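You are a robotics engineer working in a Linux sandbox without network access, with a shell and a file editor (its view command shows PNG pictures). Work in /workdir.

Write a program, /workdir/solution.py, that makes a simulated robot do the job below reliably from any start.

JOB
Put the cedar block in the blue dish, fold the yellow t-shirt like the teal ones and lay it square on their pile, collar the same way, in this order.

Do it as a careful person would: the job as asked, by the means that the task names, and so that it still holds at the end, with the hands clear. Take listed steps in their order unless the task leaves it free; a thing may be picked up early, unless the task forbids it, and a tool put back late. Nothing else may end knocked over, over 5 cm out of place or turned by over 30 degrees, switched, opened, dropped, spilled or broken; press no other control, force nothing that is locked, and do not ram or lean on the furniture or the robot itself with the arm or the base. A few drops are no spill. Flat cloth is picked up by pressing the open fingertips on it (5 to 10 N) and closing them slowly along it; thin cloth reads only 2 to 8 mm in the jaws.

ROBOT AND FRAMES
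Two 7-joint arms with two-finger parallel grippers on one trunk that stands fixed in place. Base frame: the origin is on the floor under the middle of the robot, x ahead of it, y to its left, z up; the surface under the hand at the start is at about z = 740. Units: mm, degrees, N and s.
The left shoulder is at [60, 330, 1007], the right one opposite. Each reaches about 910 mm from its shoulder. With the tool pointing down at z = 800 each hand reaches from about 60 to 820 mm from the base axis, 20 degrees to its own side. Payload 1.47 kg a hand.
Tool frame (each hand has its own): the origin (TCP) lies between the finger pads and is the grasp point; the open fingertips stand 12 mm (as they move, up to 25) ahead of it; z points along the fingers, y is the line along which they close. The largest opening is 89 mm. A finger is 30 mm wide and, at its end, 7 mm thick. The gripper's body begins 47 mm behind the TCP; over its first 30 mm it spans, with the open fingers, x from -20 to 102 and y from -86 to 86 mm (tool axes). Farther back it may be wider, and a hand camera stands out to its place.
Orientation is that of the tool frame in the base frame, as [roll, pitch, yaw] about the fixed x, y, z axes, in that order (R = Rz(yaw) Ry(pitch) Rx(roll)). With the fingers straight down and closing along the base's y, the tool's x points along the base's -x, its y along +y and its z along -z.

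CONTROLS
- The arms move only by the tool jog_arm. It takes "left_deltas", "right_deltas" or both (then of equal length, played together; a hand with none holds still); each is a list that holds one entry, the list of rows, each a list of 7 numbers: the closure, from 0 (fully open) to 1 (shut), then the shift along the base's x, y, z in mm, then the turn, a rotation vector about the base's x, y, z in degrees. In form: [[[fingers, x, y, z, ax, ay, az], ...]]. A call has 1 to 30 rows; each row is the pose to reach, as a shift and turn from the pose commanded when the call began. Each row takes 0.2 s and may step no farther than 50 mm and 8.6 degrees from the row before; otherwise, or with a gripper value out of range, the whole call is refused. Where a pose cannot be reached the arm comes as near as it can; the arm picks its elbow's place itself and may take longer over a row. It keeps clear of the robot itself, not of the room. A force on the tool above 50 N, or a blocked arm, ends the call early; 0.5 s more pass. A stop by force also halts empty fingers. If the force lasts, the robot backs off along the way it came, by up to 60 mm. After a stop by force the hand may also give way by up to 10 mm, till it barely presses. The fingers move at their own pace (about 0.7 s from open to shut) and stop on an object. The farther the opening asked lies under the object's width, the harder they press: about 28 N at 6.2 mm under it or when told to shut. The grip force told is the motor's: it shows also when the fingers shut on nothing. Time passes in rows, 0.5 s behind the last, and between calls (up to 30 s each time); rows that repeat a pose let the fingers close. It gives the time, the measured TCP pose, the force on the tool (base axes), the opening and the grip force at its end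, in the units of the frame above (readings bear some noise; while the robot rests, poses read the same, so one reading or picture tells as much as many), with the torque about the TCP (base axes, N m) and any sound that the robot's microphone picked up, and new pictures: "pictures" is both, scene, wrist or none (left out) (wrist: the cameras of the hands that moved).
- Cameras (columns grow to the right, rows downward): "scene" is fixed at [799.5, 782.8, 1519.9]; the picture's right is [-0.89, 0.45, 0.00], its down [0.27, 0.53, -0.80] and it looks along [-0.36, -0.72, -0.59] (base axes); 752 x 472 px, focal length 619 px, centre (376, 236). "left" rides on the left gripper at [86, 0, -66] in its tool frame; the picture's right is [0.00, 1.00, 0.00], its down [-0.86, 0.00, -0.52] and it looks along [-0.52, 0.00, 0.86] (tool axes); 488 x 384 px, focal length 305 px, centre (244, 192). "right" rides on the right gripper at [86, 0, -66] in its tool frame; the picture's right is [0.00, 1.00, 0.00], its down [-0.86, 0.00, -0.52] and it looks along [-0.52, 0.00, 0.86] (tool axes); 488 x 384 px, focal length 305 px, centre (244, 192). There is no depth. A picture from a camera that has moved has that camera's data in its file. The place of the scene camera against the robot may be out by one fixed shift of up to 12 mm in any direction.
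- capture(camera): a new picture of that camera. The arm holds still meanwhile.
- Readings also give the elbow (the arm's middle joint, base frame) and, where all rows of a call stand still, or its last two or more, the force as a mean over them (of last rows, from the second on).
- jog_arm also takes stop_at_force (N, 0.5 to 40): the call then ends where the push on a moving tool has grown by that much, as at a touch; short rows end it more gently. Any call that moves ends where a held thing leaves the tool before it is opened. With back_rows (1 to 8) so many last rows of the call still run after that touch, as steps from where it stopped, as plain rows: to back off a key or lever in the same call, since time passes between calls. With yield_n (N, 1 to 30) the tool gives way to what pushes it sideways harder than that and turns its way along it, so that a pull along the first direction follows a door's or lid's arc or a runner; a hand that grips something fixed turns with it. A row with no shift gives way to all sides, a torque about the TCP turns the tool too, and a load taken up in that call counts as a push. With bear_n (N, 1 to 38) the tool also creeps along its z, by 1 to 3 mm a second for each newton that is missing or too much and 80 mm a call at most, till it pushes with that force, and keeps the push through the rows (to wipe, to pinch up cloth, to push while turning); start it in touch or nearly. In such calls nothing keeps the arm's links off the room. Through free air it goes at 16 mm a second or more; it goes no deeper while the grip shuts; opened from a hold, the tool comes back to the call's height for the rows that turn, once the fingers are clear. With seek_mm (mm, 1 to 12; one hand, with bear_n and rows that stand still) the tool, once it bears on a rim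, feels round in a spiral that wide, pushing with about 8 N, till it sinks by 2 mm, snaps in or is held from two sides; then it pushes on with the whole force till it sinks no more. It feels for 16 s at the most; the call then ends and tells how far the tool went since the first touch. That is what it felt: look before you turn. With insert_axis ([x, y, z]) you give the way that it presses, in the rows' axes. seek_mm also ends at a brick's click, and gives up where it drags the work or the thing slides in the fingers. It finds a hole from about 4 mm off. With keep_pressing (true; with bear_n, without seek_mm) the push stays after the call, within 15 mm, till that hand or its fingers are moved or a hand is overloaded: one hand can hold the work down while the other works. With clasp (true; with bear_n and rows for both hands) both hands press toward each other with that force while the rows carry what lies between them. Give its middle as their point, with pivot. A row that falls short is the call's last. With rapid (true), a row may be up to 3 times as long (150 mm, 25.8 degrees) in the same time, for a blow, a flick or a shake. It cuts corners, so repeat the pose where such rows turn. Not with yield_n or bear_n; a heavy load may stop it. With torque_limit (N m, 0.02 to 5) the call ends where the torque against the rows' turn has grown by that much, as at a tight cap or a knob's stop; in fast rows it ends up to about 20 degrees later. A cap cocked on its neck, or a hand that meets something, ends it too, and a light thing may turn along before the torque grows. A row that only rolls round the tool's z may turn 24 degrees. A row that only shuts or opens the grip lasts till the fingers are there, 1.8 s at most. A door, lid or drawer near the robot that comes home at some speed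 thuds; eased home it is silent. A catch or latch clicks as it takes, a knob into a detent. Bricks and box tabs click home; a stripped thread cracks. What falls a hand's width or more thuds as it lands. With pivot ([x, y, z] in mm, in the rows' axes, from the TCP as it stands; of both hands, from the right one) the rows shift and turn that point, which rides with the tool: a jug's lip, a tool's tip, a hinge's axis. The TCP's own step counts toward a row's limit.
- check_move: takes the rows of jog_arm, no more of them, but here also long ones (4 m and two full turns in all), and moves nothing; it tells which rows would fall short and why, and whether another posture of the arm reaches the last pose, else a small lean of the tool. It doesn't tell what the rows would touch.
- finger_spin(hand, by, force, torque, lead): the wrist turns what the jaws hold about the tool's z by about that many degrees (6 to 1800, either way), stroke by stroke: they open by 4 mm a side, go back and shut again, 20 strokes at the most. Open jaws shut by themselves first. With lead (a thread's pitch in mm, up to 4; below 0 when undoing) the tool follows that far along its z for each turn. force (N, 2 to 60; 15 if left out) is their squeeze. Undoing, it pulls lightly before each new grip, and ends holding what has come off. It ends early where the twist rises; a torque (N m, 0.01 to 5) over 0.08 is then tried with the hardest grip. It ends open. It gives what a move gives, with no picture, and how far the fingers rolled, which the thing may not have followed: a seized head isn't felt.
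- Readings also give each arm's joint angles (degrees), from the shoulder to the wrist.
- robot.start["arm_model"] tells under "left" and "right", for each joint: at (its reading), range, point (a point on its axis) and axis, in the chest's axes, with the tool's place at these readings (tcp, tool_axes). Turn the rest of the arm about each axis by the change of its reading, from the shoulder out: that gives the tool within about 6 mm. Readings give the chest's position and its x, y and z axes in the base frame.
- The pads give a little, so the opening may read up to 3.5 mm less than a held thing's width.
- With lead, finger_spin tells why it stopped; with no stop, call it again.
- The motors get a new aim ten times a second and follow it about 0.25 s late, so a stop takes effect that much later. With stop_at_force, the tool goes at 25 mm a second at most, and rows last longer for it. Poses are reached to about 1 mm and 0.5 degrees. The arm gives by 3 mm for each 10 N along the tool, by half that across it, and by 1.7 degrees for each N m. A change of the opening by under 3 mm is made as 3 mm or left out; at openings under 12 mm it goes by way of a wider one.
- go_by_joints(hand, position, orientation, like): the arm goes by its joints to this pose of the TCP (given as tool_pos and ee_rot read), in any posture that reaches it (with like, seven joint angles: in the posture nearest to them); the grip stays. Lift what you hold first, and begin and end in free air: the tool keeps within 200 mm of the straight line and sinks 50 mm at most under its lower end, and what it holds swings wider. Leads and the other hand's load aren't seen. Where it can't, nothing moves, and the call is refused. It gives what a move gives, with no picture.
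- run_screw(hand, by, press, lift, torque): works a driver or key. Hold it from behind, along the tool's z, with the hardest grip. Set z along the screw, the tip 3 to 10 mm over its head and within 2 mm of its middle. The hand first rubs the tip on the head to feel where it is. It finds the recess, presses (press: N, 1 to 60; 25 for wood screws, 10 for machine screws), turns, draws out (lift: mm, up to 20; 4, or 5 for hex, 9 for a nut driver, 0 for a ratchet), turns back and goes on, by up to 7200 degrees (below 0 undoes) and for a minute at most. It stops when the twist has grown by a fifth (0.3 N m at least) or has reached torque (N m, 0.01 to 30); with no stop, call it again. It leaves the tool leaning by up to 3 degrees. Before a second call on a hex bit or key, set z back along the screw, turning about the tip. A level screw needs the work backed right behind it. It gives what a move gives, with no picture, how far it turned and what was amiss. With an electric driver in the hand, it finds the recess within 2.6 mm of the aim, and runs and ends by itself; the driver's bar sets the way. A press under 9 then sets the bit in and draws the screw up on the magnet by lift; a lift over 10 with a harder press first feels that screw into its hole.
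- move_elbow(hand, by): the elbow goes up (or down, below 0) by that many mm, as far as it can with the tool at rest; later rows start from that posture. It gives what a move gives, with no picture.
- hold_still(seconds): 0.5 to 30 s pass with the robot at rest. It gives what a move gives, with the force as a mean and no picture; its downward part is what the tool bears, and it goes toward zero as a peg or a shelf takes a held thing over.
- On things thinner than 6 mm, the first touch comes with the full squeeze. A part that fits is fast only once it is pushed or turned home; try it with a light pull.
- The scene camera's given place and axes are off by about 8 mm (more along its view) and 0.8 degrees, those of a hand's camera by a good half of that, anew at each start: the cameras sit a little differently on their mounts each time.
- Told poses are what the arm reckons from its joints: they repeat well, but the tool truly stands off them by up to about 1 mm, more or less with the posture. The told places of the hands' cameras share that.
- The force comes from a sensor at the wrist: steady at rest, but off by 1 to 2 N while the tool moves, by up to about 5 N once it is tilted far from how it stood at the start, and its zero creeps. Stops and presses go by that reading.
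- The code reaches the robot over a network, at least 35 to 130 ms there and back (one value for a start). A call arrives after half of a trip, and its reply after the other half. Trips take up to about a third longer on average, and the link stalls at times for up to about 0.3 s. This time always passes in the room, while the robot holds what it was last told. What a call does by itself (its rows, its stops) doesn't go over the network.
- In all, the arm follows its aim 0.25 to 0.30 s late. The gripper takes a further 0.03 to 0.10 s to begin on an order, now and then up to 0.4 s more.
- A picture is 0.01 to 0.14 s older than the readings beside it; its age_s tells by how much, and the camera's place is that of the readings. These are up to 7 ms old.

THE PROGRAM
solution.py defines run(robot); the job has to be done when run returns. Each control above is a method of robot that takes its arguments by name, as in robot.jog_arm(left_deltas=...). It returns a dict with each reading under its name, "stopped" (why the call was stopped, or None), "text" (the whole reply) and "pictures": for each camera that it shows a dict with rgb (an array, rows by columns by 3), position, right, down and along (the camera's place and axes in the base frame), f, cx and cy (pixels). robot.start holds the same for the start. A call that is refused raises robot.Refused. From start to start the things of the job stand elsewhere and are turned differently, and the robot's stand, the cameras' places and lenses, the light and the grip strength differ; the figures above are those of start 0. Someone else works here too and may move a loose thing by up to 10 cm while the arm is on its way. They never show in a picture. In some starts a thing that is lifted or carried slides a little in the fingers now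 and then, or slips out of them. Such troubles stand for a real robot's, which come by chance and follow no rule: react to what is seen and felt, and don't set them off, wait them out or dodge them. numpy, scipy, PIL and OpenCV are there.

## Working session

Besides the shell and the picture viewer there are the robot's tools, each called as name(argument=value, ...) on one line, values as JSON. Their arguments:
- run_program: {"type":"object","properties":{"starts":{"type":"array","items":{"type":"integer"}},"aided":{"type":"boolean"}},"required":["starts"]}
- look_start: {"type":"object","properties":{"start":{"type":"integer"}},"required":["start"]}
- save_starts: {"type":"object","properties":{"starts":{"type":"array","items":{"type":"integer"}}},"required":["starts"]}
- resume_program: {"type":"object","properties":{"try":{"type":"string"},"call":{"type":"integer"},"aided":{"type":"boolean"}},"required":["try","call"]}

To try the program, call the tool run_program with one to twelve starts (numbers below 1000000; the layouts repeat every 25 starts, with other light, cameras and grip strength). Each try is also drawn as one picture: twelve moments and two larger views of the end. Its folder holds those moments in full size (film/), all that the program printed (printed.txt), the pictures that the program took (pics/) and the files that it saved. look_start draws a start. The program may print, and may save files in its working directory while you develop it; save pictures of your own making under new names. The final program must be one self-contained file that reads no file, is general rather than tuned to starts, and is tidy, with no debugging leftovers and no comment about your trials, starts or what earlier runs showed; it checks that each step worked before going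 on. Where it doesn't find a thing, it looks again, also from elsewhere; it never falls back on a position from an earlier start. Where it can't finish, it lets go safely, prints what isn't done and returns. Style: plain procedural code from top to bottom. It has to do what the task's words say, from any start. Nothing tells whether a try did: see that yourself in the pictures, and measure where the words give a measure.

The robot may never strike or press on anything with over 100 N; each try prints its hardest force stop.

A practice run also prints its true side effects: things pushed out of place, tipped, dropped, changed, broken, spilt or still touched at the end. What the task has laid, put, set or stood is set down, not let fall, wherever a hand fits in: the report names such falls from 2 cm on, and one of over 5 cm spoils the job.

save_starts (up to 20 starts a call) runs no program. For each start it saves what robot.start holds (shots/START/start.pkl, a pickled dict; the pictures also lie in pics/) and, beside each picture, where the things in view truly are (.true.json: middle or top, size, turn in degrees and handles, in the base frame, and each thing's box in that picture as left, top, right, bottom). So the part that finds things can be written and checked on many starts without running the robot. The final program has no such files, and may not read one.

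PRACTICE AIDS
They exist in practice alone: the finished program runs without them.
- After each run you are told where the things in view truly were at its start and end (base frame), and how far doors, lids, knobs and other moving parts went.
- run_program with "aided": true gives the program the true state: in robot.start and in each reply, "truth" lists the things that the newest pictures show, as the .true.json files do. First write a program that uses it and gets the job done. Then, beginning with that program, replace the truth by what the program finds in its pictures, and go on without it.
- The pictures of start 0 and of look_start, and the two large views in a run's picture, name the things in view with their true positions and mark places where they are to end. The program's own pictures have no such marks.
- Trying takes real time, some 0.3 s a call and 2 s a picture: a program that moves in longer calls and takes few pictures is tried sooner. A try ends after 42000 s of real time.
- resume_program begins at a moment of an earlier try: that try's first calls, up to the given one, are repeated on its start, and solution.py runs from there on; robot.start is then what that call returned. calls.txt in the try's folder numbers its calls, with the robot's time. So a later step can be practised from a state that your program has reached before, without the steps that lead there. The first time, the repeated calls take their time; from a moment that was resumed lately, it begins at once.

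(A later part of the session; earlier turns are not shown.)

```bash
cd /workdir; ls; wc -l dev/core.py dev/hooks.py solution.py; sed -n 1,330p dev/core.py
```

```text
dev
pics
runs
shots
sim
solution.py
start0
tmp
  1236 dev/core.py
    46 dev/hooks.py
  1230 solution.py
  2512 total
"""Put the cedar block in the blue dish, then fold the yellow t-shirt and lay it on the teal pile.

The shirt is opened by hanging it from its corners until it lies flat with the chest up. It is then
folded in half, and its sides are folded under as it is draped on the pile. The hand cameras look at
it after every step, and what they show decides the next one. Units: mm, degrees, N.
"""
import cv2
import numpy as np
from scipy import ndimage as ndi
from scipy.spatial.transform import Rotation as Rot

HANDS = ("left", "right")
SHOULDER = {"left": np.array([60.0, 330, 1007]), "right": np.array([60.0, -330, 1007])}
WRIST_RANGE = (230, 636)  # distances from the shoulder that the wrist can keep
CAMERA = np.array([86.0, 0, -66])  # place of a hand's camera in the tool frame
CAMERA_DIP = 31  # angle between that camera's view and the fingers
TABLE = 740.0
OPEN, PINCH_GAP = 89.0, 40.0
SWEEP = 75  # hanging cloth is drawn this far sideways as it touches down, so that its end trails behind
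BLOCK, DISH, FOLDED = (70, 40), (130, 100), (230, 208)
CELL = 2.0  # the table is mapped from above on this grid
GRID = np.stack(np.meshgrid(np.arange(140, 1080, CELL), np.arange(-1400, 760, CELL), indexing="ij"), -1)

# Lowest hue, highest hue, least saturation and least brightness, with the table taken as white.
CEDAR, YELLOW, TEAL = (5, 31, .33, .3), (31, 60, .3, .12), (150, 196, .25, .1)
BLUE, OTHER = (200, 226, .2, .1), (60, 260, .18, .1)

# The t-shirt's pattern, measured down from the top of its collar and out from its centre line.
HALF_WIDTH, PRINT_DEPTH, FOLD_DEPTH, SIDE_FOLD, DIAGONAL = 167, 196, 233, 105, 530
MIRROR = np.array([1, -1])
SHOULDER_SEAM, CUFF, HEM = np.array([(46, 150), (138, 248), (472, HALF_WIDTH)])
CORNERS = {"shoulder": SHOULDER_SEAM, "cuff": CUFF, "hem": HEM}
WAIST = np.array([FOLD_DEPTH, HALF_WIDTH - 20])
HALF = np.array([(8, 0), (0, 56), SHOULDER_SEAM, CUFF, (202, 208), (190, HALF_WIDTH), HEM])
OUTLINE = np.vstack([HALF, HALF[:0:-1] * MIRROR])
RIM = np.vstack([np.linspace(p, q, 1 + int(np.hypot(*(p - q)) / 30), endpoint=False) for p, q in zip(OUTLINE, np.roll(OUTLINE, -1, axis=0))])
MIDDLE = np.array([250, 0])
SHEET = np.vstack([MIDDLE + share * (RIM - MIDDLE) for share in np.arange(1, 11) / 10])
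MOST_STEPS = 13

# The hands' way over the pile that folds both sides of the shirt under: offset toward the held side, and height.
DRAPE = [(20, 370), (20, 350), (-146, 193), (-146, 184), (-30, 95), (46, 40), (84, 14)]

arms = {}  # the robot, and each hand's pose, opening and camera corrections
room = {}  # what is known of the table and the things on it
exec(open("/workdir/dev/hooks.py").read()) #H


# ---------------------------------------------------------------- geometry

def unit(degrees):
    return np.stack([np.cos(np.radians(degrees)), np.sin(np.radians(degrees))], -1)


def azimuth(v):
    return np.degrees(np.arctan2(v[..., 1], v[..., 0]))


def length(v):
    return np.linalg.norm(v, axis=-1)


def wrap(degrees, period=360):
    return (degrees + period / 2) % period - period / 2


def shifted(origin, heading, ahead, left=0):
    """The point so far ahead of and to the left of origin, as seen along heading."""
    return origin + np.asarray(ahead)[..., None] * unit(heading) + np.asarray(left)[..., None] * unit(heading + 90)


def local(points, origin, heading):
    """How far points lie ahead of and to the left of origin."""
    return (points - origin) @ unit(heading), (points - origin) @ unit(heading + 90)


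def attitude(yaw, tilt=0):
    """Fingers down with the camera toward yaw, their tips swung that way by tilt."""
    return Rot.from_euler("xyz", [180, -tilt, yaw], degrees=True)


def fingertips(gap):
    """How far the fingertips stand ahead of the TCP."""
    return 25 - 13 * (gap / OPEN) ** 2


def overreach(offset, axis):
    """By how much the wrist leaves its range with the TCP at offset from the shoulder and the tool along axis."""
    d = offset - 247 * axis
    along = (d * axis).sum(-1)
    wrist = np.hypot(along, np.sqrt(np.maximum((d * d).sum(-1) - along ** 2, 0)) - 76)
    return np.maximum(0, np.maximum(wrist - WRIST_RANGE[1], WRIST_RANGE[0] - wrist))


def within_reach(hand, point, rot):
    """The orientation nearest to rot, leaning from or toward the shoulder, in which the hand reaches point."""
    offset = point - SHOULDER[hand]
    if overreach(offset, rot.apply([0, 0, 1])) == 0:
        return rot
    leans = np.arange(-40, 100)
    turns = Rot.from_rotvec(np.outer(leans, [*unit(azimuth(offset) - 90), 0]), degrees=True)
    return turns[int(np.argmin(100 * overreach(offset, turns.apply(rot.apply([0, 0, 1]))) + abs(leans)))] * rot


def pinch_table():
    """Best yaw, tilt and cost of a pinch with level fingertips, by distance (cm) and wanted yaw (5 degrees).

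    Angles count from the direction away from the shoulder.
    """
    yaw, tilt = (a.ravel() for a in np.meshgrid(np.arange(-140, 141, 5.), np.arange(-24, 57, 2.)))
    axis = np.column_stack([unit(yaw) * np.sin(np.radians(tilt))[:, None], -np.cos(np.radians(tilt))])
    askew = wrap(yaw - np.arange(0, 360, 5)[:, None])
    table = []
    for distance in range(0, 1000, 10):
        miss = overreach(np.array([distance, 0, TABLE + 20 - SHOULDER["left"][2]]), axis)
        cost = (askew / 12) ** 2 + (tilt / 10) ** 2 + (yaw / 80) ** 4 + np.where(miss > 0, 1000 + 10 * miss, 0)
        table.append(np.column_stack([yaw[cost.argmin(1)], tilt[cost.argmin(1)], cost.min(1)]))
    return np.array(table)


PINCHES = pinch_table()


def pinch_pose(hand, xy, yaw, either_way=True):
    """Yaw, tilt and cost of a pinch at xy that comes nearest to the wanted yaw or, if allowed, to its opposite."""
    offset = xy - SHOULDER[hand][:2]
    twist = wrap(yaw - azimuth(offset), 180 if either_way else 360)
    best = PINCHES[np.minimum(np.ceil(length(offset) / 10), 99).astype(int), np.round(twist / 5).astype(int) % 72]
    return best[..., 0] + azimuth(offset), best[..., 1], best[..., 2]


# ---------------------------------------------------------------- moving

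def note(reply):
    for hand in HANDS:
        if hand + "_tool_pos" in reply:
            arms[hand].update(at=np.array(reply[hand + "_tool_pos"], float), width=reply[hand + "_grip_width"],
                              rot=Rot.from_euler("xyz", reply[hand + "_ee_rot"], degrees=True), joints=reply[hand + "_joint angles"])
    heard(reply) #D
    return reply


def pose(hand):
    return arms[hand]["at"], arms[hand]["rot"], arms[hand]["gap"]


def deltas(rows):
    """Each hand's poses, given as (place, orientation, opening), in the form that the robot takes."""
    return {hand + "_deltas": [[[float(v) for v in (1 - gap / OPEN, *(place - arms[hand]["at"]),
                                                    *(rot * arms[hand]["rot"].inv()).as_rotvec(degrees=True))]
                                for place, rot, gap in poses]] for hand, poses in rows.items()}


def play(rows, **options):
    """One call of jog_arm."""
    reply = arms["robot"].jog_arm(**deltas(rows), **{"pictures": "none", **options})
    for hand, poses in rows.items():
        arms[hand]["gap"] = poses[-1][2]
    return note(reply)


def can_reach(stops):
    """Tells whether the arms can go through stops, each a dict of the hands' poses, clear of each other."""
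    try:
        text = arms["robot"].check_move(**deltas({h: [stop[h] for stop in stops] for h in stops[0]}))["text"]
    except arms["robot"].Refused as refusal:
        text = "fall short " + str(refusal) #D
        log("check", text) #D
        return False
    log("check", len(stops), text[:330].replace("\n", " ")) #D
    return "fall short" not in text


def between(start, goal, step):
    """Rows that take the hands from one stop to the next in a straight line, leaning where their reach asks for it."""
    def apart(a, b):
        return max(max(length(a[h][0] - b[h][0]) / step, np.degrees((a[h][1] * b[h][1].inv()).magnitude()) / 8.4) for h in goal)

    def part_way(hand, t):
        (at, rot, _), (to, end_rot, gap) = start[hand], goal[hand]
        place = at + t * (to - at)
        return place, within_reach(hand, place, Rot.from_rotvec(t * (end_rot * rot.inv()).as_rotvec()) * rot), gap
    count = int(np.ceil(max(1, apart(start, goal))))
    rows = [start]
    for t in np.arange(1, count + 1) / count:
        row, last = {h: part_way(h, t) for h in goal}, rows[-1]
        parts = int(np.ceil(max(1, apart(last, row) - .01)))
        rows += [{h: (last[h][0] + s * (row[h][0] - last[h][0]), Rot.from_rotvec(s * (row[h][1] * last[h][1].inv()).as_rotvec()) * last[h][1],
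                      row[h][2]) for h in goal} for s in np.arange(1, parts + 1) / parts]
    return rows[1:]


def move(stops, step=48, **options):
    """Go through stops, each a dict of the hands' poses. A stop that can't be reached is passed over."""
    hands = list(stops[0])
    while True:
        rows = []
        for number, stop in enumerate(stops):
            rows += [(number, row) for row in between(rows[-1][1] if rows else {h: pose(h) for h in hands}, stop, step)]
        sent = rows[:30]
        reply = play({h: [row[h] for _, row in sent] for h in hands}, **options)
        off = [max(length(row[h][0] - arms[h]["at"]) for h in hands) for _, row in sent]
        if reply["stopped"]:
            return reply
        if off[-1] < 12:
            stops = stops[rows[30][0]:] if len(rows) > 30 else []
        else:
            log("SHORT", np.argmin(off), "of", len(off), round(off[-1]), reply["text"][:300]) #D
            stops = stops[sent[int(np.argmin(off))][0] + 1:]
        if not stops:
            return reply


def grip(hands, gap):
    play({h: [(*pose(h)[:2], gap)] * 2 for h in hands})


def touch_down(hand):
    """Lower the hand slowly until it meets something; tells whether it did."""
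    at, rot, gap = pose(hand)
    for _ in range(2):
        at = arms[hand]["at"]
        if play({hand: [(at - [0, 0, 3 * k], rot, gap) for k in range(1, 31)]}, stop_at_force=3)["stopped"]:
            return True
    return False


def camera_pose(place, tilt, yaw=0):
    """The hand's pose that puts its camera at place, looking down and by tilt toward yaw."""
    rot = attitude(yaw, CAMERA_DIP + tilt)
    return np.array(place, float) - rot.apply(CAMERA), rot, OPEN


def rise():
    """Lift both hands well clear of the table."""
    if min(arms[h]["at"][2] for h in HANDS) < TABLE + 200:
        move([{h: (np.array([*at[:2], max(at[2], TABLE + 220)]), rot, gap) for h, (at, rot, gap) in zip(HANDS, map(pose, HANDS))}])


def make_ready(hand, bearing):
    """Put an arm into its upright posture, with the hand held out at this bearing from the shoulder."""
    place = np.array([*shifted(SHOULDER[hand][:2], bearing, 560), TABLE + 300])
    try:
        note(arms["robot"].go_by_joints(hand=hand, position=place.tolist(), orientation=[180, -10, bearing], like=[bearing, 10, 0, 95, 0, 80, 0]))
    except arms["robot"].Refused as refusal:
        log("ready refused", refusal) #D
        move([{hand: (place, attitude(bearing, 10), arms[hand]["gap"])}])


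def make_room_for(hand):
    rise()
    make_ready(HANDS[hand == "left"], -25 if hand == "left" else 25)


def take_turn(hand):
    make_room_for(hand)
    make_ready(hand, -25 if hand == "left" else 10)


def both_ready():
    rise()
    make_ready("right", -5)
    make_ready("left", -25)


# ---------------------------------------------------------------- seeing

def photos(stops):
    """Move, and take a picture with each hand that moved, corrected for its camera's colour cast and mount."""
    reply = move(stops + stops[-1:], pictures="wrist")
    shots = {}
    for hand in stops[0]:
        shot = dict(reply["pictures"].get(hand) or arms["robot"].capture(camera=hand)["pictures"][hand])
        keep(hand, shot, reply) #D
        rgb = cv2.GaussianBlur(shot["rgb"].astype("f4"), (0, 0), .6) + 1
        if "grey" not in arms[hand]:
            grey = rgb[rgb.min(2) > .68 * rgb.max(2)]
            arms[hand]["grey"] = np.median(grey[grey.sum(1) >= np.percentile(grey.sum(1), 60)], axis=0)
        shot["rgb"] = rgb / arms[hand]["grey"]
        shot["position"] = shot["position"] + arms[hand]["mount"] @ np.array([shot["down"], shot["right"]])
        shots[hand] = shot
    return shots


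def top_view(shots, z):
    """Hue, saturation and brightness over GRID at height z; zero where nothing is seen."""
    view, best = np.zeros((*GRID.shape[:2], 3), "f4"), np.zeros(GRID.shape[:2])
    for shot in shots:
        ray = np.dstack([GRID, np.full(best.shape, z)]) - shot["position"]
        depth = np.maximum(ray @ shot["along"], 1)
        u, v = (shot[c] - .5 + shot["f"] * (ray @ shot[axis]) / depth for c, axis in (("cx", "right"), ("cy", "down")))
        rows, columns = shot["rgb"].shape[:2]
        beside_fingers = (v < shot["cy"] + 44) | (abs(u - shot["cx"]) < 100)
        worth = np.minimum(np.minimum(u, columns - 1 - u), 8 * np.minimum(v, rows - 1 - v)) * beside_fingers
        view[worth > best] = cv2.remap(shot["rgb"], u.astype("f4"), v.astype("f4"), cv2.INTER_LINEAR)[worth > best]
        best = np.maximum(best, worth)
    return cv2.cvtColor(view, cv2.COLOR_RGB2HSV)


def coloured(view, colour):
    return (view[..., 0] > colour[0]) & (view[..., 0] < colour[1]) & (view[..., 1] > colour[2]) & (view[..., 2] > colour[3])


def pale(view, saturation):
    return (view[..., 1] < saturation) & (view[..., 2] > .4)


def blobs(mask):
    """The few largest patches of a mask."""
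    labels, _ = ndi.label(ndi.binary_opening(mask))
    return [labels == 1 + k for k in np.argsort(-np.bincount(labels.ravel())[1:])[:4]]


def patches(view, colour, margin=5):
    """The largest patches of a colour that lie at least margin inside the table's edge, with their holes filled."""
    mask = ndi.binary_opening(coloured(view, colour) & (room["inside"] > margin))
    return [ndi.binary_fill_holes(blob) for blob in blobs(ndi.binary_closing(mask, iterations=3))] or [mask]


def area(mask):
    return mask.sum() * CELL ** 2


def distance_from(mask):
    """A chart of the distance from a mask, negative inside it."""
    return (ndi.distance_transform_edt(~mask) - ndi.distance_transform_edt(mask)) * CELL


def at_points(chart, points):
    """The values of a chart over GRID at these points."""
```

```bash
cd /workdir; sed -n 330,760p dev/core.py
```

```text
    """The values of a chart over GRID at these points."""
    index = np.clip(np.round((points - GRID[0, 0]) / CELL).astype(int), 0, np.array(chart.shape) - 1)
    return chart[index[..., 0], index[..., 1]]


def rectangle(mask):
    """Centre, direction of the long side, length and width of the least rectangle round a mask."""
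    centre, size, angle = cv2.minAreaRect(GRID[mask].astype("f4"))
    return np.array(centre), angle + 90 * (size[1] > size[0]), max(size), min(size)


def find_box(shots, colour, z, sides, near=None):
    """Centre and direction of the thing of this colour that shows with about these sides; of several, the nearest."""
    found = []
    for mask in patches(top_view(shots, z), colour, 20):
        if area(mask) > .4 * sides[0] * sides[1]:
            centre, angle, long, short = rectangle(mask)
            log("box", colour[0], centre.round(), round(angle), round(long), round(short)) #D
            if abs(long - sides[0]) < 25 and abs(short - sides[1]) < 20:
                found.append((centre, angle))
    return min(found, key=lambda box: 0 if near is None else length(box[0] - near), default=None)


def find_print(view, garment):
    """Centre of the print's white band, direction of the collar and the cloth's shear, if the print lies flat in full view."""
    printed = pale(view, .28) & ndi.binary_erosion(garment, iterations=4)
    white = [GRID[b] for b in blobs(printed & (view[..., 2] > .7 * view[printed, 2].max(initial=0)))[:2]]
    if len(white) < 2 or len(white[1]) * CELL ** 2 < 600:
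        return None
    band, sun = sorted(white, key=lambda points: -np.trace(np.cov(points.T)))
    centre = band.mean(0)
    heading = azimuth(np.linalg.eigh(np.cov(band.T))[1][:, 0])
    heading += 180 * (local(sun.mean(0), centre, heading)[0] < 0)
    up, aside = local(sun.mean(0), centre, heading)
    log("print", centre.round(), round(wrap(heading), 1), "sun", round(up), round(aside), "band", np.ptp(local(band, centre, heading), axis=1).round(), len(band) * 4, len(sun) * 4) #D
    if 36 < up < 66 and abs(aside) < 12 and np.ptp(local(band, centre, heading)[1]) > 88:
        return centre, wrap(heading), aside / up
    return None


def corners(shirt):
    """The corners of the shirt's outline, each as (place, outward azimuth, sharpness); a straight edge would score 0.5."""
    disc = cv2.getStructuringElement(cv2.MORPH_ELLIPSE, (41, 41)).astype("f4")
    sharp = (1 - cv2.filter2D(shirt.astype("f4"), -1, disc / disc.sum())) * shirt
    points, found = GRID[shirt], []
    while sharp.max() > .58:
        place = GRID.reshape(-1, 2)[sharp.argmax()]
        found.append((place, azimuth(place - points[length(points - place) < 55].mean(0)), sharp.max()))
        sharp[length(GRID - place) < 55] = 0
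    return found


def cover(shirt, origin, heading, ahead, left):
    """The share of a rectangle, given by its ranges ahead and to the left of origin, that the shirt covers."""
    return at_points(shirt, shifted(origin, heading, *np.meshgrid(np.linspace(*ahead, 15), np.linspace(*left, 15)))).mean()


# ---------------------------------------------------------------- the room

def unfold_arms():
    """Bring both arms into an elbow-up posture with the cameras in front."""
    for hand, place, like in (("left", [400, 480, 1100], [-15, -30, 0, 110, 0, 80, 0]),
                              ("right", [430, -380, 1130], [-5, -35, 0, 115, 0, 70, 0])):
        note(arms["robot"].go_by_joints(hand=hand, position=place, orientation=[180, 0, 0], like=like))


def calibrate_cameras():
    """Turn each camera about the vertical: how far the table seems to shift tells the error of its mount."""
    yaws = (-35, 35)
    pairs = [photos([{"left": camera_pose([450, 220, 1350], 8, yaw), "right": camera_pose([450, -480, 1350], 8, yaw)}])
             for yaw in yaws]
    for hand in HANDS:
        views = [top_view([pair[hand]], TABLE) for pair in pairs]
        both = ndi.binary_erosion((views[0][..., 2] > 0) & (views[1][..., 2] > 0), iterations=16)
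        window = ndi.gaussian_filter(both.astype("f4"), 6)
        charts = [ndi.gaussian_laplace(view[..., 2], 2) * window for view in views]
        match = cv2.matchTemplate(np.pad(charts[1], 12), charts[0], cv2.TM_CCORR)
        shift = (np.array(np.unravel_index(ndi.zoom(match, 97 / 25).argmax(), (97, 97))) / 4 - 12) * CELL
        turned = [np.column_stack([unit(yaw), unit(yaw + 90)]) for yaw in yaws]
        arms[hand]["mount"] = np.linalg.solve(turned[1] - turned[0], shift)
        log("mount", hand, arms[hand]["mount"].round(1)) #D


def overview(y, x=None, apart=410):
    """Pictures from high above with one camera over y and the other one beside it."""
    x = np.clip(room["front"] + 120, 420, 510) if x is None else x
    tilt = np.clip(azimuth(np.array([660, room.get("back", 1000) + 15 - x])) - 32, -4, 14)
    ys = {"left": y, "right": min(y - apart, -200)} if y > -20 else {"left": max(y + apart, 40), "right": max(y, -720)}
    clear = {h: (arms[h]["at"] + [0, 0, 60 * (arms[h]["at"][2] < TABLE + 200)], *pose(h)[1:]) for h in HANDS}
    shots = photos([clear, {h: camera_pose([x, ys[h], 1400], tilt) for h in HANDS}])
    return list(shots.values())


def map_table(shots):
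    """Find the table's edges; tells whether it was seen."""
    found = blobs(pale(top_view(shots, TABLE), .12))
    if not found or area(found[0]) < 2e5:
        return False
    points = GRID[found[0]]
    low, high = np.percentile(points, .15, axis=0), np.percentile(points, 99.85, axis=0)
    room.update(front=low[0], back=high[0], inside=np.minimum(GRID - low, high - GRID).min(2), others=np.zeros(GRID.shape[:2], bool))
    log("table", low, high) #D
    return True


def map_pile(shots):
    """Find the pile by the print on top of it, and how much it and the other things are in the way; tells whether it was seen."""
    view = top_view(shots, room["pile_top"])
    chest = find_print(view, patches(view, TEAL)[0])
    if chest is None:
        return False
    room["pile"] = shifted(*chest[:2], 82), chest[1]
    ahead, left = local(GRID, *room["pile"])
    room["from_pile"] = distance_from((abs(ahead) < FOLDED[0] / 2 + 5) & (abs(left) < FOLDED[1] / 2 + 3))
    view = top_view(shots, TABLE + 12)
    in_sight = (view[..., 2] > 0) & (distance_from(patches(view, YELLOW)[0]) > 20)
    room["others"][in_sight] = (coloured(view, OTHER) & (room["inside"] > 10) & (room["from_pile"] > 30))[in_sight]
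    room["free"] = np.minimum(room["from_pile"], distance_from(ndi.binary_opening(room["others"], iterations=3)))
    room["clutter"] = (np.clip(15 - room["free"], 0, 60) + 4 * np.clip(15 - room["from_pile"], 0, 40)
                       + 10 * np.maximum(0, 130 - length(GRID - room["dish"])) + 4 * np.maximum(0, GRID[..., 0] + 20 - room["back"]))
    room.update(pile_size=np.array(FOLDED)) #D
    log("pile", room["pile"]) #D
    return True


def search(found, places):
    """Look from one place after another until found(pictures) gives something; the pictures add up."""
    shots = []
    for place in places:
        shots = overview(*place) + shots
        result = found(shots)
        if result:
            return result
    return None


def surface(xy, margin):
    """The height of what lies within margin of xy."""
    if at_points(room["from_pile"], xy) < margin:
        return room["pile_top"]
    return TABLE + 16 * (at_points(room["free"], xy) < margin)


# ---------------------------------------------------------------- the block

def block_and_dish(shots):
    """The block, the dish and whether the block lies on the pile."""
    block, dish = find_box(shots, CEDAR, room["pile_top"] + 10, BLOCK), find_box(shots, BLUE, TABLE + 14, DISH)
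    pile = GRID[patches(top_view(shots, room["pile_top"]), TEAL)[0]]
    on_pile = bool(block) and (length(pile - block[0]) < 55).sum() * CELL ** 2 > 3000
    if not on_pile:
        block = find_box(shots, CEDAR, TABLE + 14, BLOCK)
    return (block, dish, on_pile) if block and dish else None


def block_grip(block, dish):
    """The easiest way to take the block and to set it along the dish: hand, yaw from its length, tilt, yaw in the dish."""
    ways = []
    for hand in HANDS:
        offsets = [np.array([*xy, z]) - SHOULDER[hand] for xy, z in ((block[0], TABLE + 55), (dish[0], TABLE + 25))]
        for turn in (0, 90, 180, 270):
            for askew in (0, -20, 20):
                yaws = (block[1] + turn, block[1] + wrap(dish[1] - block[1], 180) + turn + askew)
                twist = max(abs(wrap(yaw - azimuth(offset))) for yaw, offset in zip(yaws, offsets))
                for tilt in range(-20, 46, 5):
                    miss = sum(overreach(offset, attitude(yaw, tilt).apply([0, 0, 1])) for yaw, offset in zip(yaws, offsets))
                    cost = 5 * miss + abs(tilt) + abs(askew) / 2 + turn % 180 / 4 + twist / 20 + max(0, twist - 120)
                    ways.append((cost, hand, turn, tilt, turn + askew))
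    return min(ways)[1:]


def peek(hand, point, rot, gap):
    """A close picture of point, from a little way back along the fingers."""
    place = np.array(point) - rot.apply([17, 0, 174])
    return list(photos([{hand: (place, rot, gap)}]).values())


def home_in(hand, thing, colour, z, sides, turn, tilt):
    """Look closely at a thing until it is seen where it was last taken to be; gives its centre and direction."""
    for _ in range(4):
        seen = find_box(peek(hand, [*thing[0], z], attitude(thing[1] + turn, tilt), arms[hand]["gap"]), colour, z, sides, thing[0])
        if seen is None:
            return None
        moved = length(seen[0] - thing[0])
        thing = (seen[0], thing[1] + wrap(seen[1] - thing[1], 180))
        if moved < 20:
            return thing
    return None


def find_dish_holding(hand, dish, turn, tilt):
    """Home in on the dish, with wider looks round its last place if it has been moved away."""
    for step in ([0, 0], [0, 90], [0, -90], [90, 0], [-90, 0]):
        seen = home_in(hand, (dish[0] + step, dish[1]), BLUE, TABLE + 14, DISH, turn, tilt)
        if seen:
            return seen
    return None


def carry_block(block, dish, on_pile):
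    """One attempt at taking the block and setting it down in the dish."""
    hand, turn, tilt, turn_in_dish = block_grip(block, dish)
    log("block grip", hand, turn, tilt, turn_in_dish) #D
    take_turn(hand)
    width = BLOCK[0] if turn % 180 else BLOCK[1]
    gap = arms[hand]["gap"] = min(width + 26, OPEN)
    under = room["pile_top"] if on_pile else TABLE
    block = home_in(hand, block, CEDAR, under + 12, BLOCK, turn, tilt)
    if block is None:
        return
    rot = attitude(block[1] + turn, tilt)
    aim = np.array([*block[0], under + 8]) - rot.apply([0, 0, 20])
    move([{hand: (aim + [0, 0, 40], rot, gap)}])
    if not touch_down(hand):
        return
    felt = arms[hand]["at"][2] + rot.apply([-15 * np.sign(tilt), 0, fingertips(gap)])[2]
    log("felt", felt) #D
    taken_at = arms[hand]["at"] + [0, 0, fingertips(width) - fingertips(gap) + 3]
    move([{hand: (taken_at, rot, gap)}])
    grip([hand], width - 12)
    if abs(arms[hand]["width"] - width + 2) > 5:
        grip([hand], gap)
        return
    if on_pile:
        room["pile_top"] = felt
    move([{hand: (taken_at + [0, 0, 45], rot, width - 12)}])
    dish = find_dish_holding(hand, (dish[0], block[1] + wrap(dish[1] - block[1], 180)), turn_in_dish, tilt)
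    if dish:
        rot = attitude(dish[1] + turn_in_dish, tilt)
        aim = np.array([*dish[0], TABLE + 8]) - rot.apply([0, 0, 20])
    move([{hand: (aim + [0, 0, 35], rot, width - 12)}])
    if arms[hand]["width"] > width - 8:
        touch_down(hand)
    grip([hand], width + 10)


def put_block_in_dish():
    for attempt in range(6):
        seen = search(block_and_dish, [(room["dish"][1] - 100,), (-150,), (420,), (150, 560), (-450,)])
        if seen is None:
            return False
        block, dish, _ = seen
        room["dish"] = dish[0]
        ahead, left = local(block[0], *dish)
        log("block in dish?", round(ahead), round(left)) #D
        if abs(ahead) < 24 and abs(left) < 17 and abs(wrap(block[1] - dish[1], 180)) < 40:
            return True
        if attempt < 5:
            carry_block(*seen)
    return False


# ---------------------------------------------------------------- handling cloth

def pinch_cost(hand, xy, yaw, either_way=True):
    """How awkward a pinch at xy is: for reach, for the table's edges and for things under the fingers or the hand."""
    _, tilt, cost = pinch_pose(hand, xy, yaw, either_way)
    behind = shifted(xy, azimuth(xy - SHOULDER[hand][:2]), -70)
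    return (cost + (np.maximum(0, length(xy - SHOULDER[hand][:2]) - 790) / 12) ** 2 + np.clip(50 - at_points(room["free"], xy), 0, 45) ** 2 / 20
            + np.maximum(0, 40 - at_points(room["inside"], xy)) ** 2 / 10
            + np.maximum(0, xy[..., 0] + 125 - tilt - room["back"]) ** 2 / 10
            + (tilt > 36) * np.maximum(0, 50 - at_points(room["from_pile"], behind)))


def pair_cost(left, right):
    """How awkward it is to pinch these two spots, with the jaws closing square to the line between them."""
    line = azimuth(left - right)
    return pinch_cost("left", left, line) + pinch_cost("right", right, line) + (wrap(line - 90) / 65) ** 4


def carry_cost(hand, xy, z):
    """How awkward it is to hold cloth at this place."""
    far = np.hypot(length(xy - SHOULDER[hand][:2]), z - SHOULDER[hand][2])
    return ((np.maximum(0, far - 760) / 35) ** 2 + 30 * np.maximum(0, far - 890) + (np.maximum(0, 340 - far) / 20) ** 2
            + 5 * np.maximum(0, xy[..., 0] + 115 - room["back"]) + 5 * np.maximum(0, 205 - xy[..., 0]))


def grasp_at(hand, spot, inward, yaw, either_way=True, least_tilt=-90):
    """A planned pinch. Its tip is the point of the fingertips, in the tool frame, that meets the cloth."""
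    yaw, tilt, _ = pinch_pose(hand, spot, yaw, either_way)
    tilt = max(tilt, least_tilt)
    return dict(spot=spot, inward=inward, yaw=yaw, tilt=tilt, tip=np.array([np.clip(-.8 * tilt, -12, 12), 0, 24]))


def approach(grasps):
    """The stops that bring the open fingertips down to just over the cloth."""
    def over(hand, grasp, height):
        rot = attitude(grasp["yaw"], grasp["tilt"])
        place = np.array([*grasp["spot"], surface(grasp["spot"], 50) + height]) - rot.apply(grasp["tip"])
        return place, within_reach(hand, place, rot) if height > 50 else rot, PINCH_GAP
    return [{h: over(h, g, height) for h, g in grasps.items()} for height in (115, 24, 4)]


def held_point(hand, tip):
    return (arms[hand]["at"] + arms[hand]["rot"].apply(tip))[:2]


def pinch(grasps):
    """Pinch the cloth as planned, and again further inward where a hand comes up empty; tells whether all hold it."""
    empty = list(grasps)
    for _ in range(3):
        log("pinch", {h: (g["spot"].round(), round(g["yaw"]), g["tilt"]) for h, g in grasps.items() if h in empty}) #D
        move(approach({h: grasps[h] for h in empty}))
        rows = {}
        for hand in empty:
            if surface(grasps[hand]["spot"], 50) > surface(grasps[hand]["spot"], -10):
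                touch_down(hand)
            # The finger on the other hand's side stays put, so that the cloth between the hands isn't strained.
            at, rot, _ = pose(hand)
            line = sum(g["spot"] - grasps[hand]["spot"] for g in grasps.values())
            jaws = rot.apply([0, 1, 0])
            slide = jaws * (jaws[:2] @ line) / max(length(line), 1) * PINCH_GAP / 2
            rows[hand] = [(at + t * slide, rot, (1 - t) * PINCH_GAP) for t in (0, .25, .5, .75, 1, 1)]
        play(rows, bear_n=6)
        empty = [h for h in empty if arms[h]["width"] < 1.5]
        if not empty:
            for hand, grasp in grasps.items():
                grasp["spot"] = held_point(hand, grasp["tip"])
            return True
        let_go(empty)
        for hand in empty:
            grasps[hand]["spot"] = shifted(grasps[hand]["spot"], grasps[hand]["inward"], 12)
    let_go([h for h in grasps if h not in empty])
    return False


def let_go(hands):
    if hands:
        opened = {h: (*pose(h)[:2], PINCH_GAP + 5) for h in hands}
        move([opened, opened, {h: (at - rot.apply([0, 0, 35]) + [0, 0, 35], rot, gap) for h, (at, rot, gap) in opened.items()}])


def holds(hands):
    return all(arms[h]["width"] > .8 for h in hands)


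def hold_of(grasps, slack=0, lean=24):
    """The middle between the hands, the heading square to their line, and each hand's grasp as seen in that frame.

    A hand keeps its tilt only where that takes its wrist away from the other hand.
    """
    spots = [grasps[h]["spot"] for h in HANDS if h in grasps]
    middle, heading = np.mean(spots, axis=0), wrap(azimuth(spots[0] - spots[-1]) - 90) if len(spots) > 1 else 0
    hold = {}
    for hand, g in grasps.items():
        left = local(g["spot"], middle, heading)[1]
        away = g["tilt"] * (unit(g["yaw"]) @ (middle - g["spot"])) > 0
        hold[hand] = dict(left=left - np.sign(left) * slack / 2, yaw=g["yaw"] - heading, tilt=min(g["tilt"], 35) * away, tip=g["tip"], lean=lean)
    return middle, heading, hold


def holding(hold, middle, heading, z):
    """The stop at which the fingertips of a hold stand about middle, at height z.

    Where one hand is behind the other, each leans to its own side.
    """
    stop = {}
    for hand, g in hold.items():
        point = np.array([*shifted(middle, heading, 0, g["left"]), z[hand] if isinstance(z, dict) else z])
        lean = g["lean"] * np.sign(g["left"]) * np.sin(np.radians(heading))
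        rot = Rot.from_rotvec([*lean * unit(heading + 90), 0], degrees=True) * attitude(heading + g["yaw"], g["tilt"])
        rot = within_reach(hand, point - within_reach(hand, point, rot).apply(g["tip"]), rot)
        stop[hand] = (point - rot.apply(g["tip"]), rot, 0)
    return stop


def swing(hold, start, goal):
    """Stops that carry a hold from start to goal, each (middle, heading, height), keeping the hands' distance."""
    count = 1 + int(abs(goal[1] - start[1]) / 30)
    return [holding(hold, *(a + (b - a) * k / count for a, b in zip(start, goal))) for k in range(count + 1)]


def hanging(points, a, b):
    """How far points of the pattern lie toward a from the middle, and how deep they hang, when it is held at a and b."""
    along, across = local(points, (a + b) / 2, azimuth(a - b))
    return along, abs(across)


def plan_lays(held, drop, least_run, body, next_cost, senses, may_overhang=False):
    """Ways to lay down cloth that hangs by drop, so that it lies clear and can be taken next.

    The hands run sideways while they sink; after a short run the cloth's low end is bunched or hangs over the table's
    edge. Places on the cloth are given as (left, depth): body lists some, and next_cost is handed a function that puts
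    them on the table. A way is (cost, where the hands finish, their heading, the sense in which the cloth then lies
    from them along it, the length of their run).
    """
    _, held_heading, hold = held
    places = GRID[::10, ::10][(room["inside"][::10, ::10] > 20) & (abs(GRID[::10, ::10, 1] - room["work_y"]) < 500)]
    full_run, plans = drop + SWEEP + 40, []
    for heading in range(-100, 101, 10):
        turn = heading * (len(hold) > 1)

        def hands_cost(middle, z):
            cost = 0
            for hand, g in hold.items():
                xy = shifted(middle, heading, 0, g["left"])
                twist = abs(turn + g["yaw"] - azimuth(xy - SHOULDER[hand][:2]))
                cost = cost + carry_cost(hand, xy, z) + np.maximum(0, twist - 130) ** 2 / 20
                if z < TABLE + 100:
                    cost = cost + np.clip(45 - at_points(room["from_pile"], xy), 0, 45) / 2 + np.maximum(0, 25 - at_points(room["inside"], xy)) ** 2 / 40
            return cost
        finish = (turn / 70) ** 4 + ((turn - held_heading) / 90) ** 4 + hands_cost(places, TABLE + 40)
        for sense, reluctance in senses.items():
            def spot(left, depth):
                return shifted(places, heading, sense * depth, left)
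            overhang = np.maximum(0, room["front"] + 20 - spot(body[:, :1], body[:, 1:])[..., 0]).mean(0)
            cost = finish + reluctance + next_cost(spot) + ((overhang / 6) ** 2 if may_overhang else 6 * overhang)
            for run in np.linspace(least_run, full_run, 4):
                start = spot(0, run)
                swept = at_points(room["clutter"], spot(body[:, :1], body[:, 1:] * (run - SWEEP / 2) / drop)).mean(0)
                beyond = np.maximum(0, room["front"] + 60 - start[:, 0])
                total = (cost + swept + hands_cost(start, TABLE + drop + 30) + ((full_run - run) / np.where(beyond > 60, 70, 40)) ** 2
                         + beyond / (30 if len(hold) > 1 else 2))
                plans.append((total.min(), places[total.argmin()], heading, sense, run))
    return sorted(plans, key=lambda plan: plan[0])


def lay_stops(held, drop, plan):
    """The stops that lift the cloth until it hangs free, and those that lay it down as planned."""
    (middle, held_heading, hold), (_, finish, heading, sense, run) = held, plan
    turn = heading * (len(hold) > 1)
    rise = 150 if len(hold) > 1 else 330
    lift = swing(hold, (middle, held_heading, TABLE + rise), (shifted(finish, heading, sense * run), turn, TABLE + drop + 40))
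    low = {h: surface(shifted(finish, heading, 0, g["left"]), 65) + 16 for h, g in hold.items()}
    slope = min(run - SWEEP, drop - 30)
    return lift, [holding(hold, shifted(finish, heading, sense * ahead), turn, {h: max(low[h], TABLE + height) for h in hold})
                  for ahead, height in ((run, drop + 8), (run - SWEEP, drop - 40), (slope, slope - 20), (slope / 2, slope / 2 - 15), (0, 0))]


def spanning(held, span):
    return *held[:2], {h: dict(g, left=np.sign(g["left"]) * span / 2) for h, g in held[2].items()}
```

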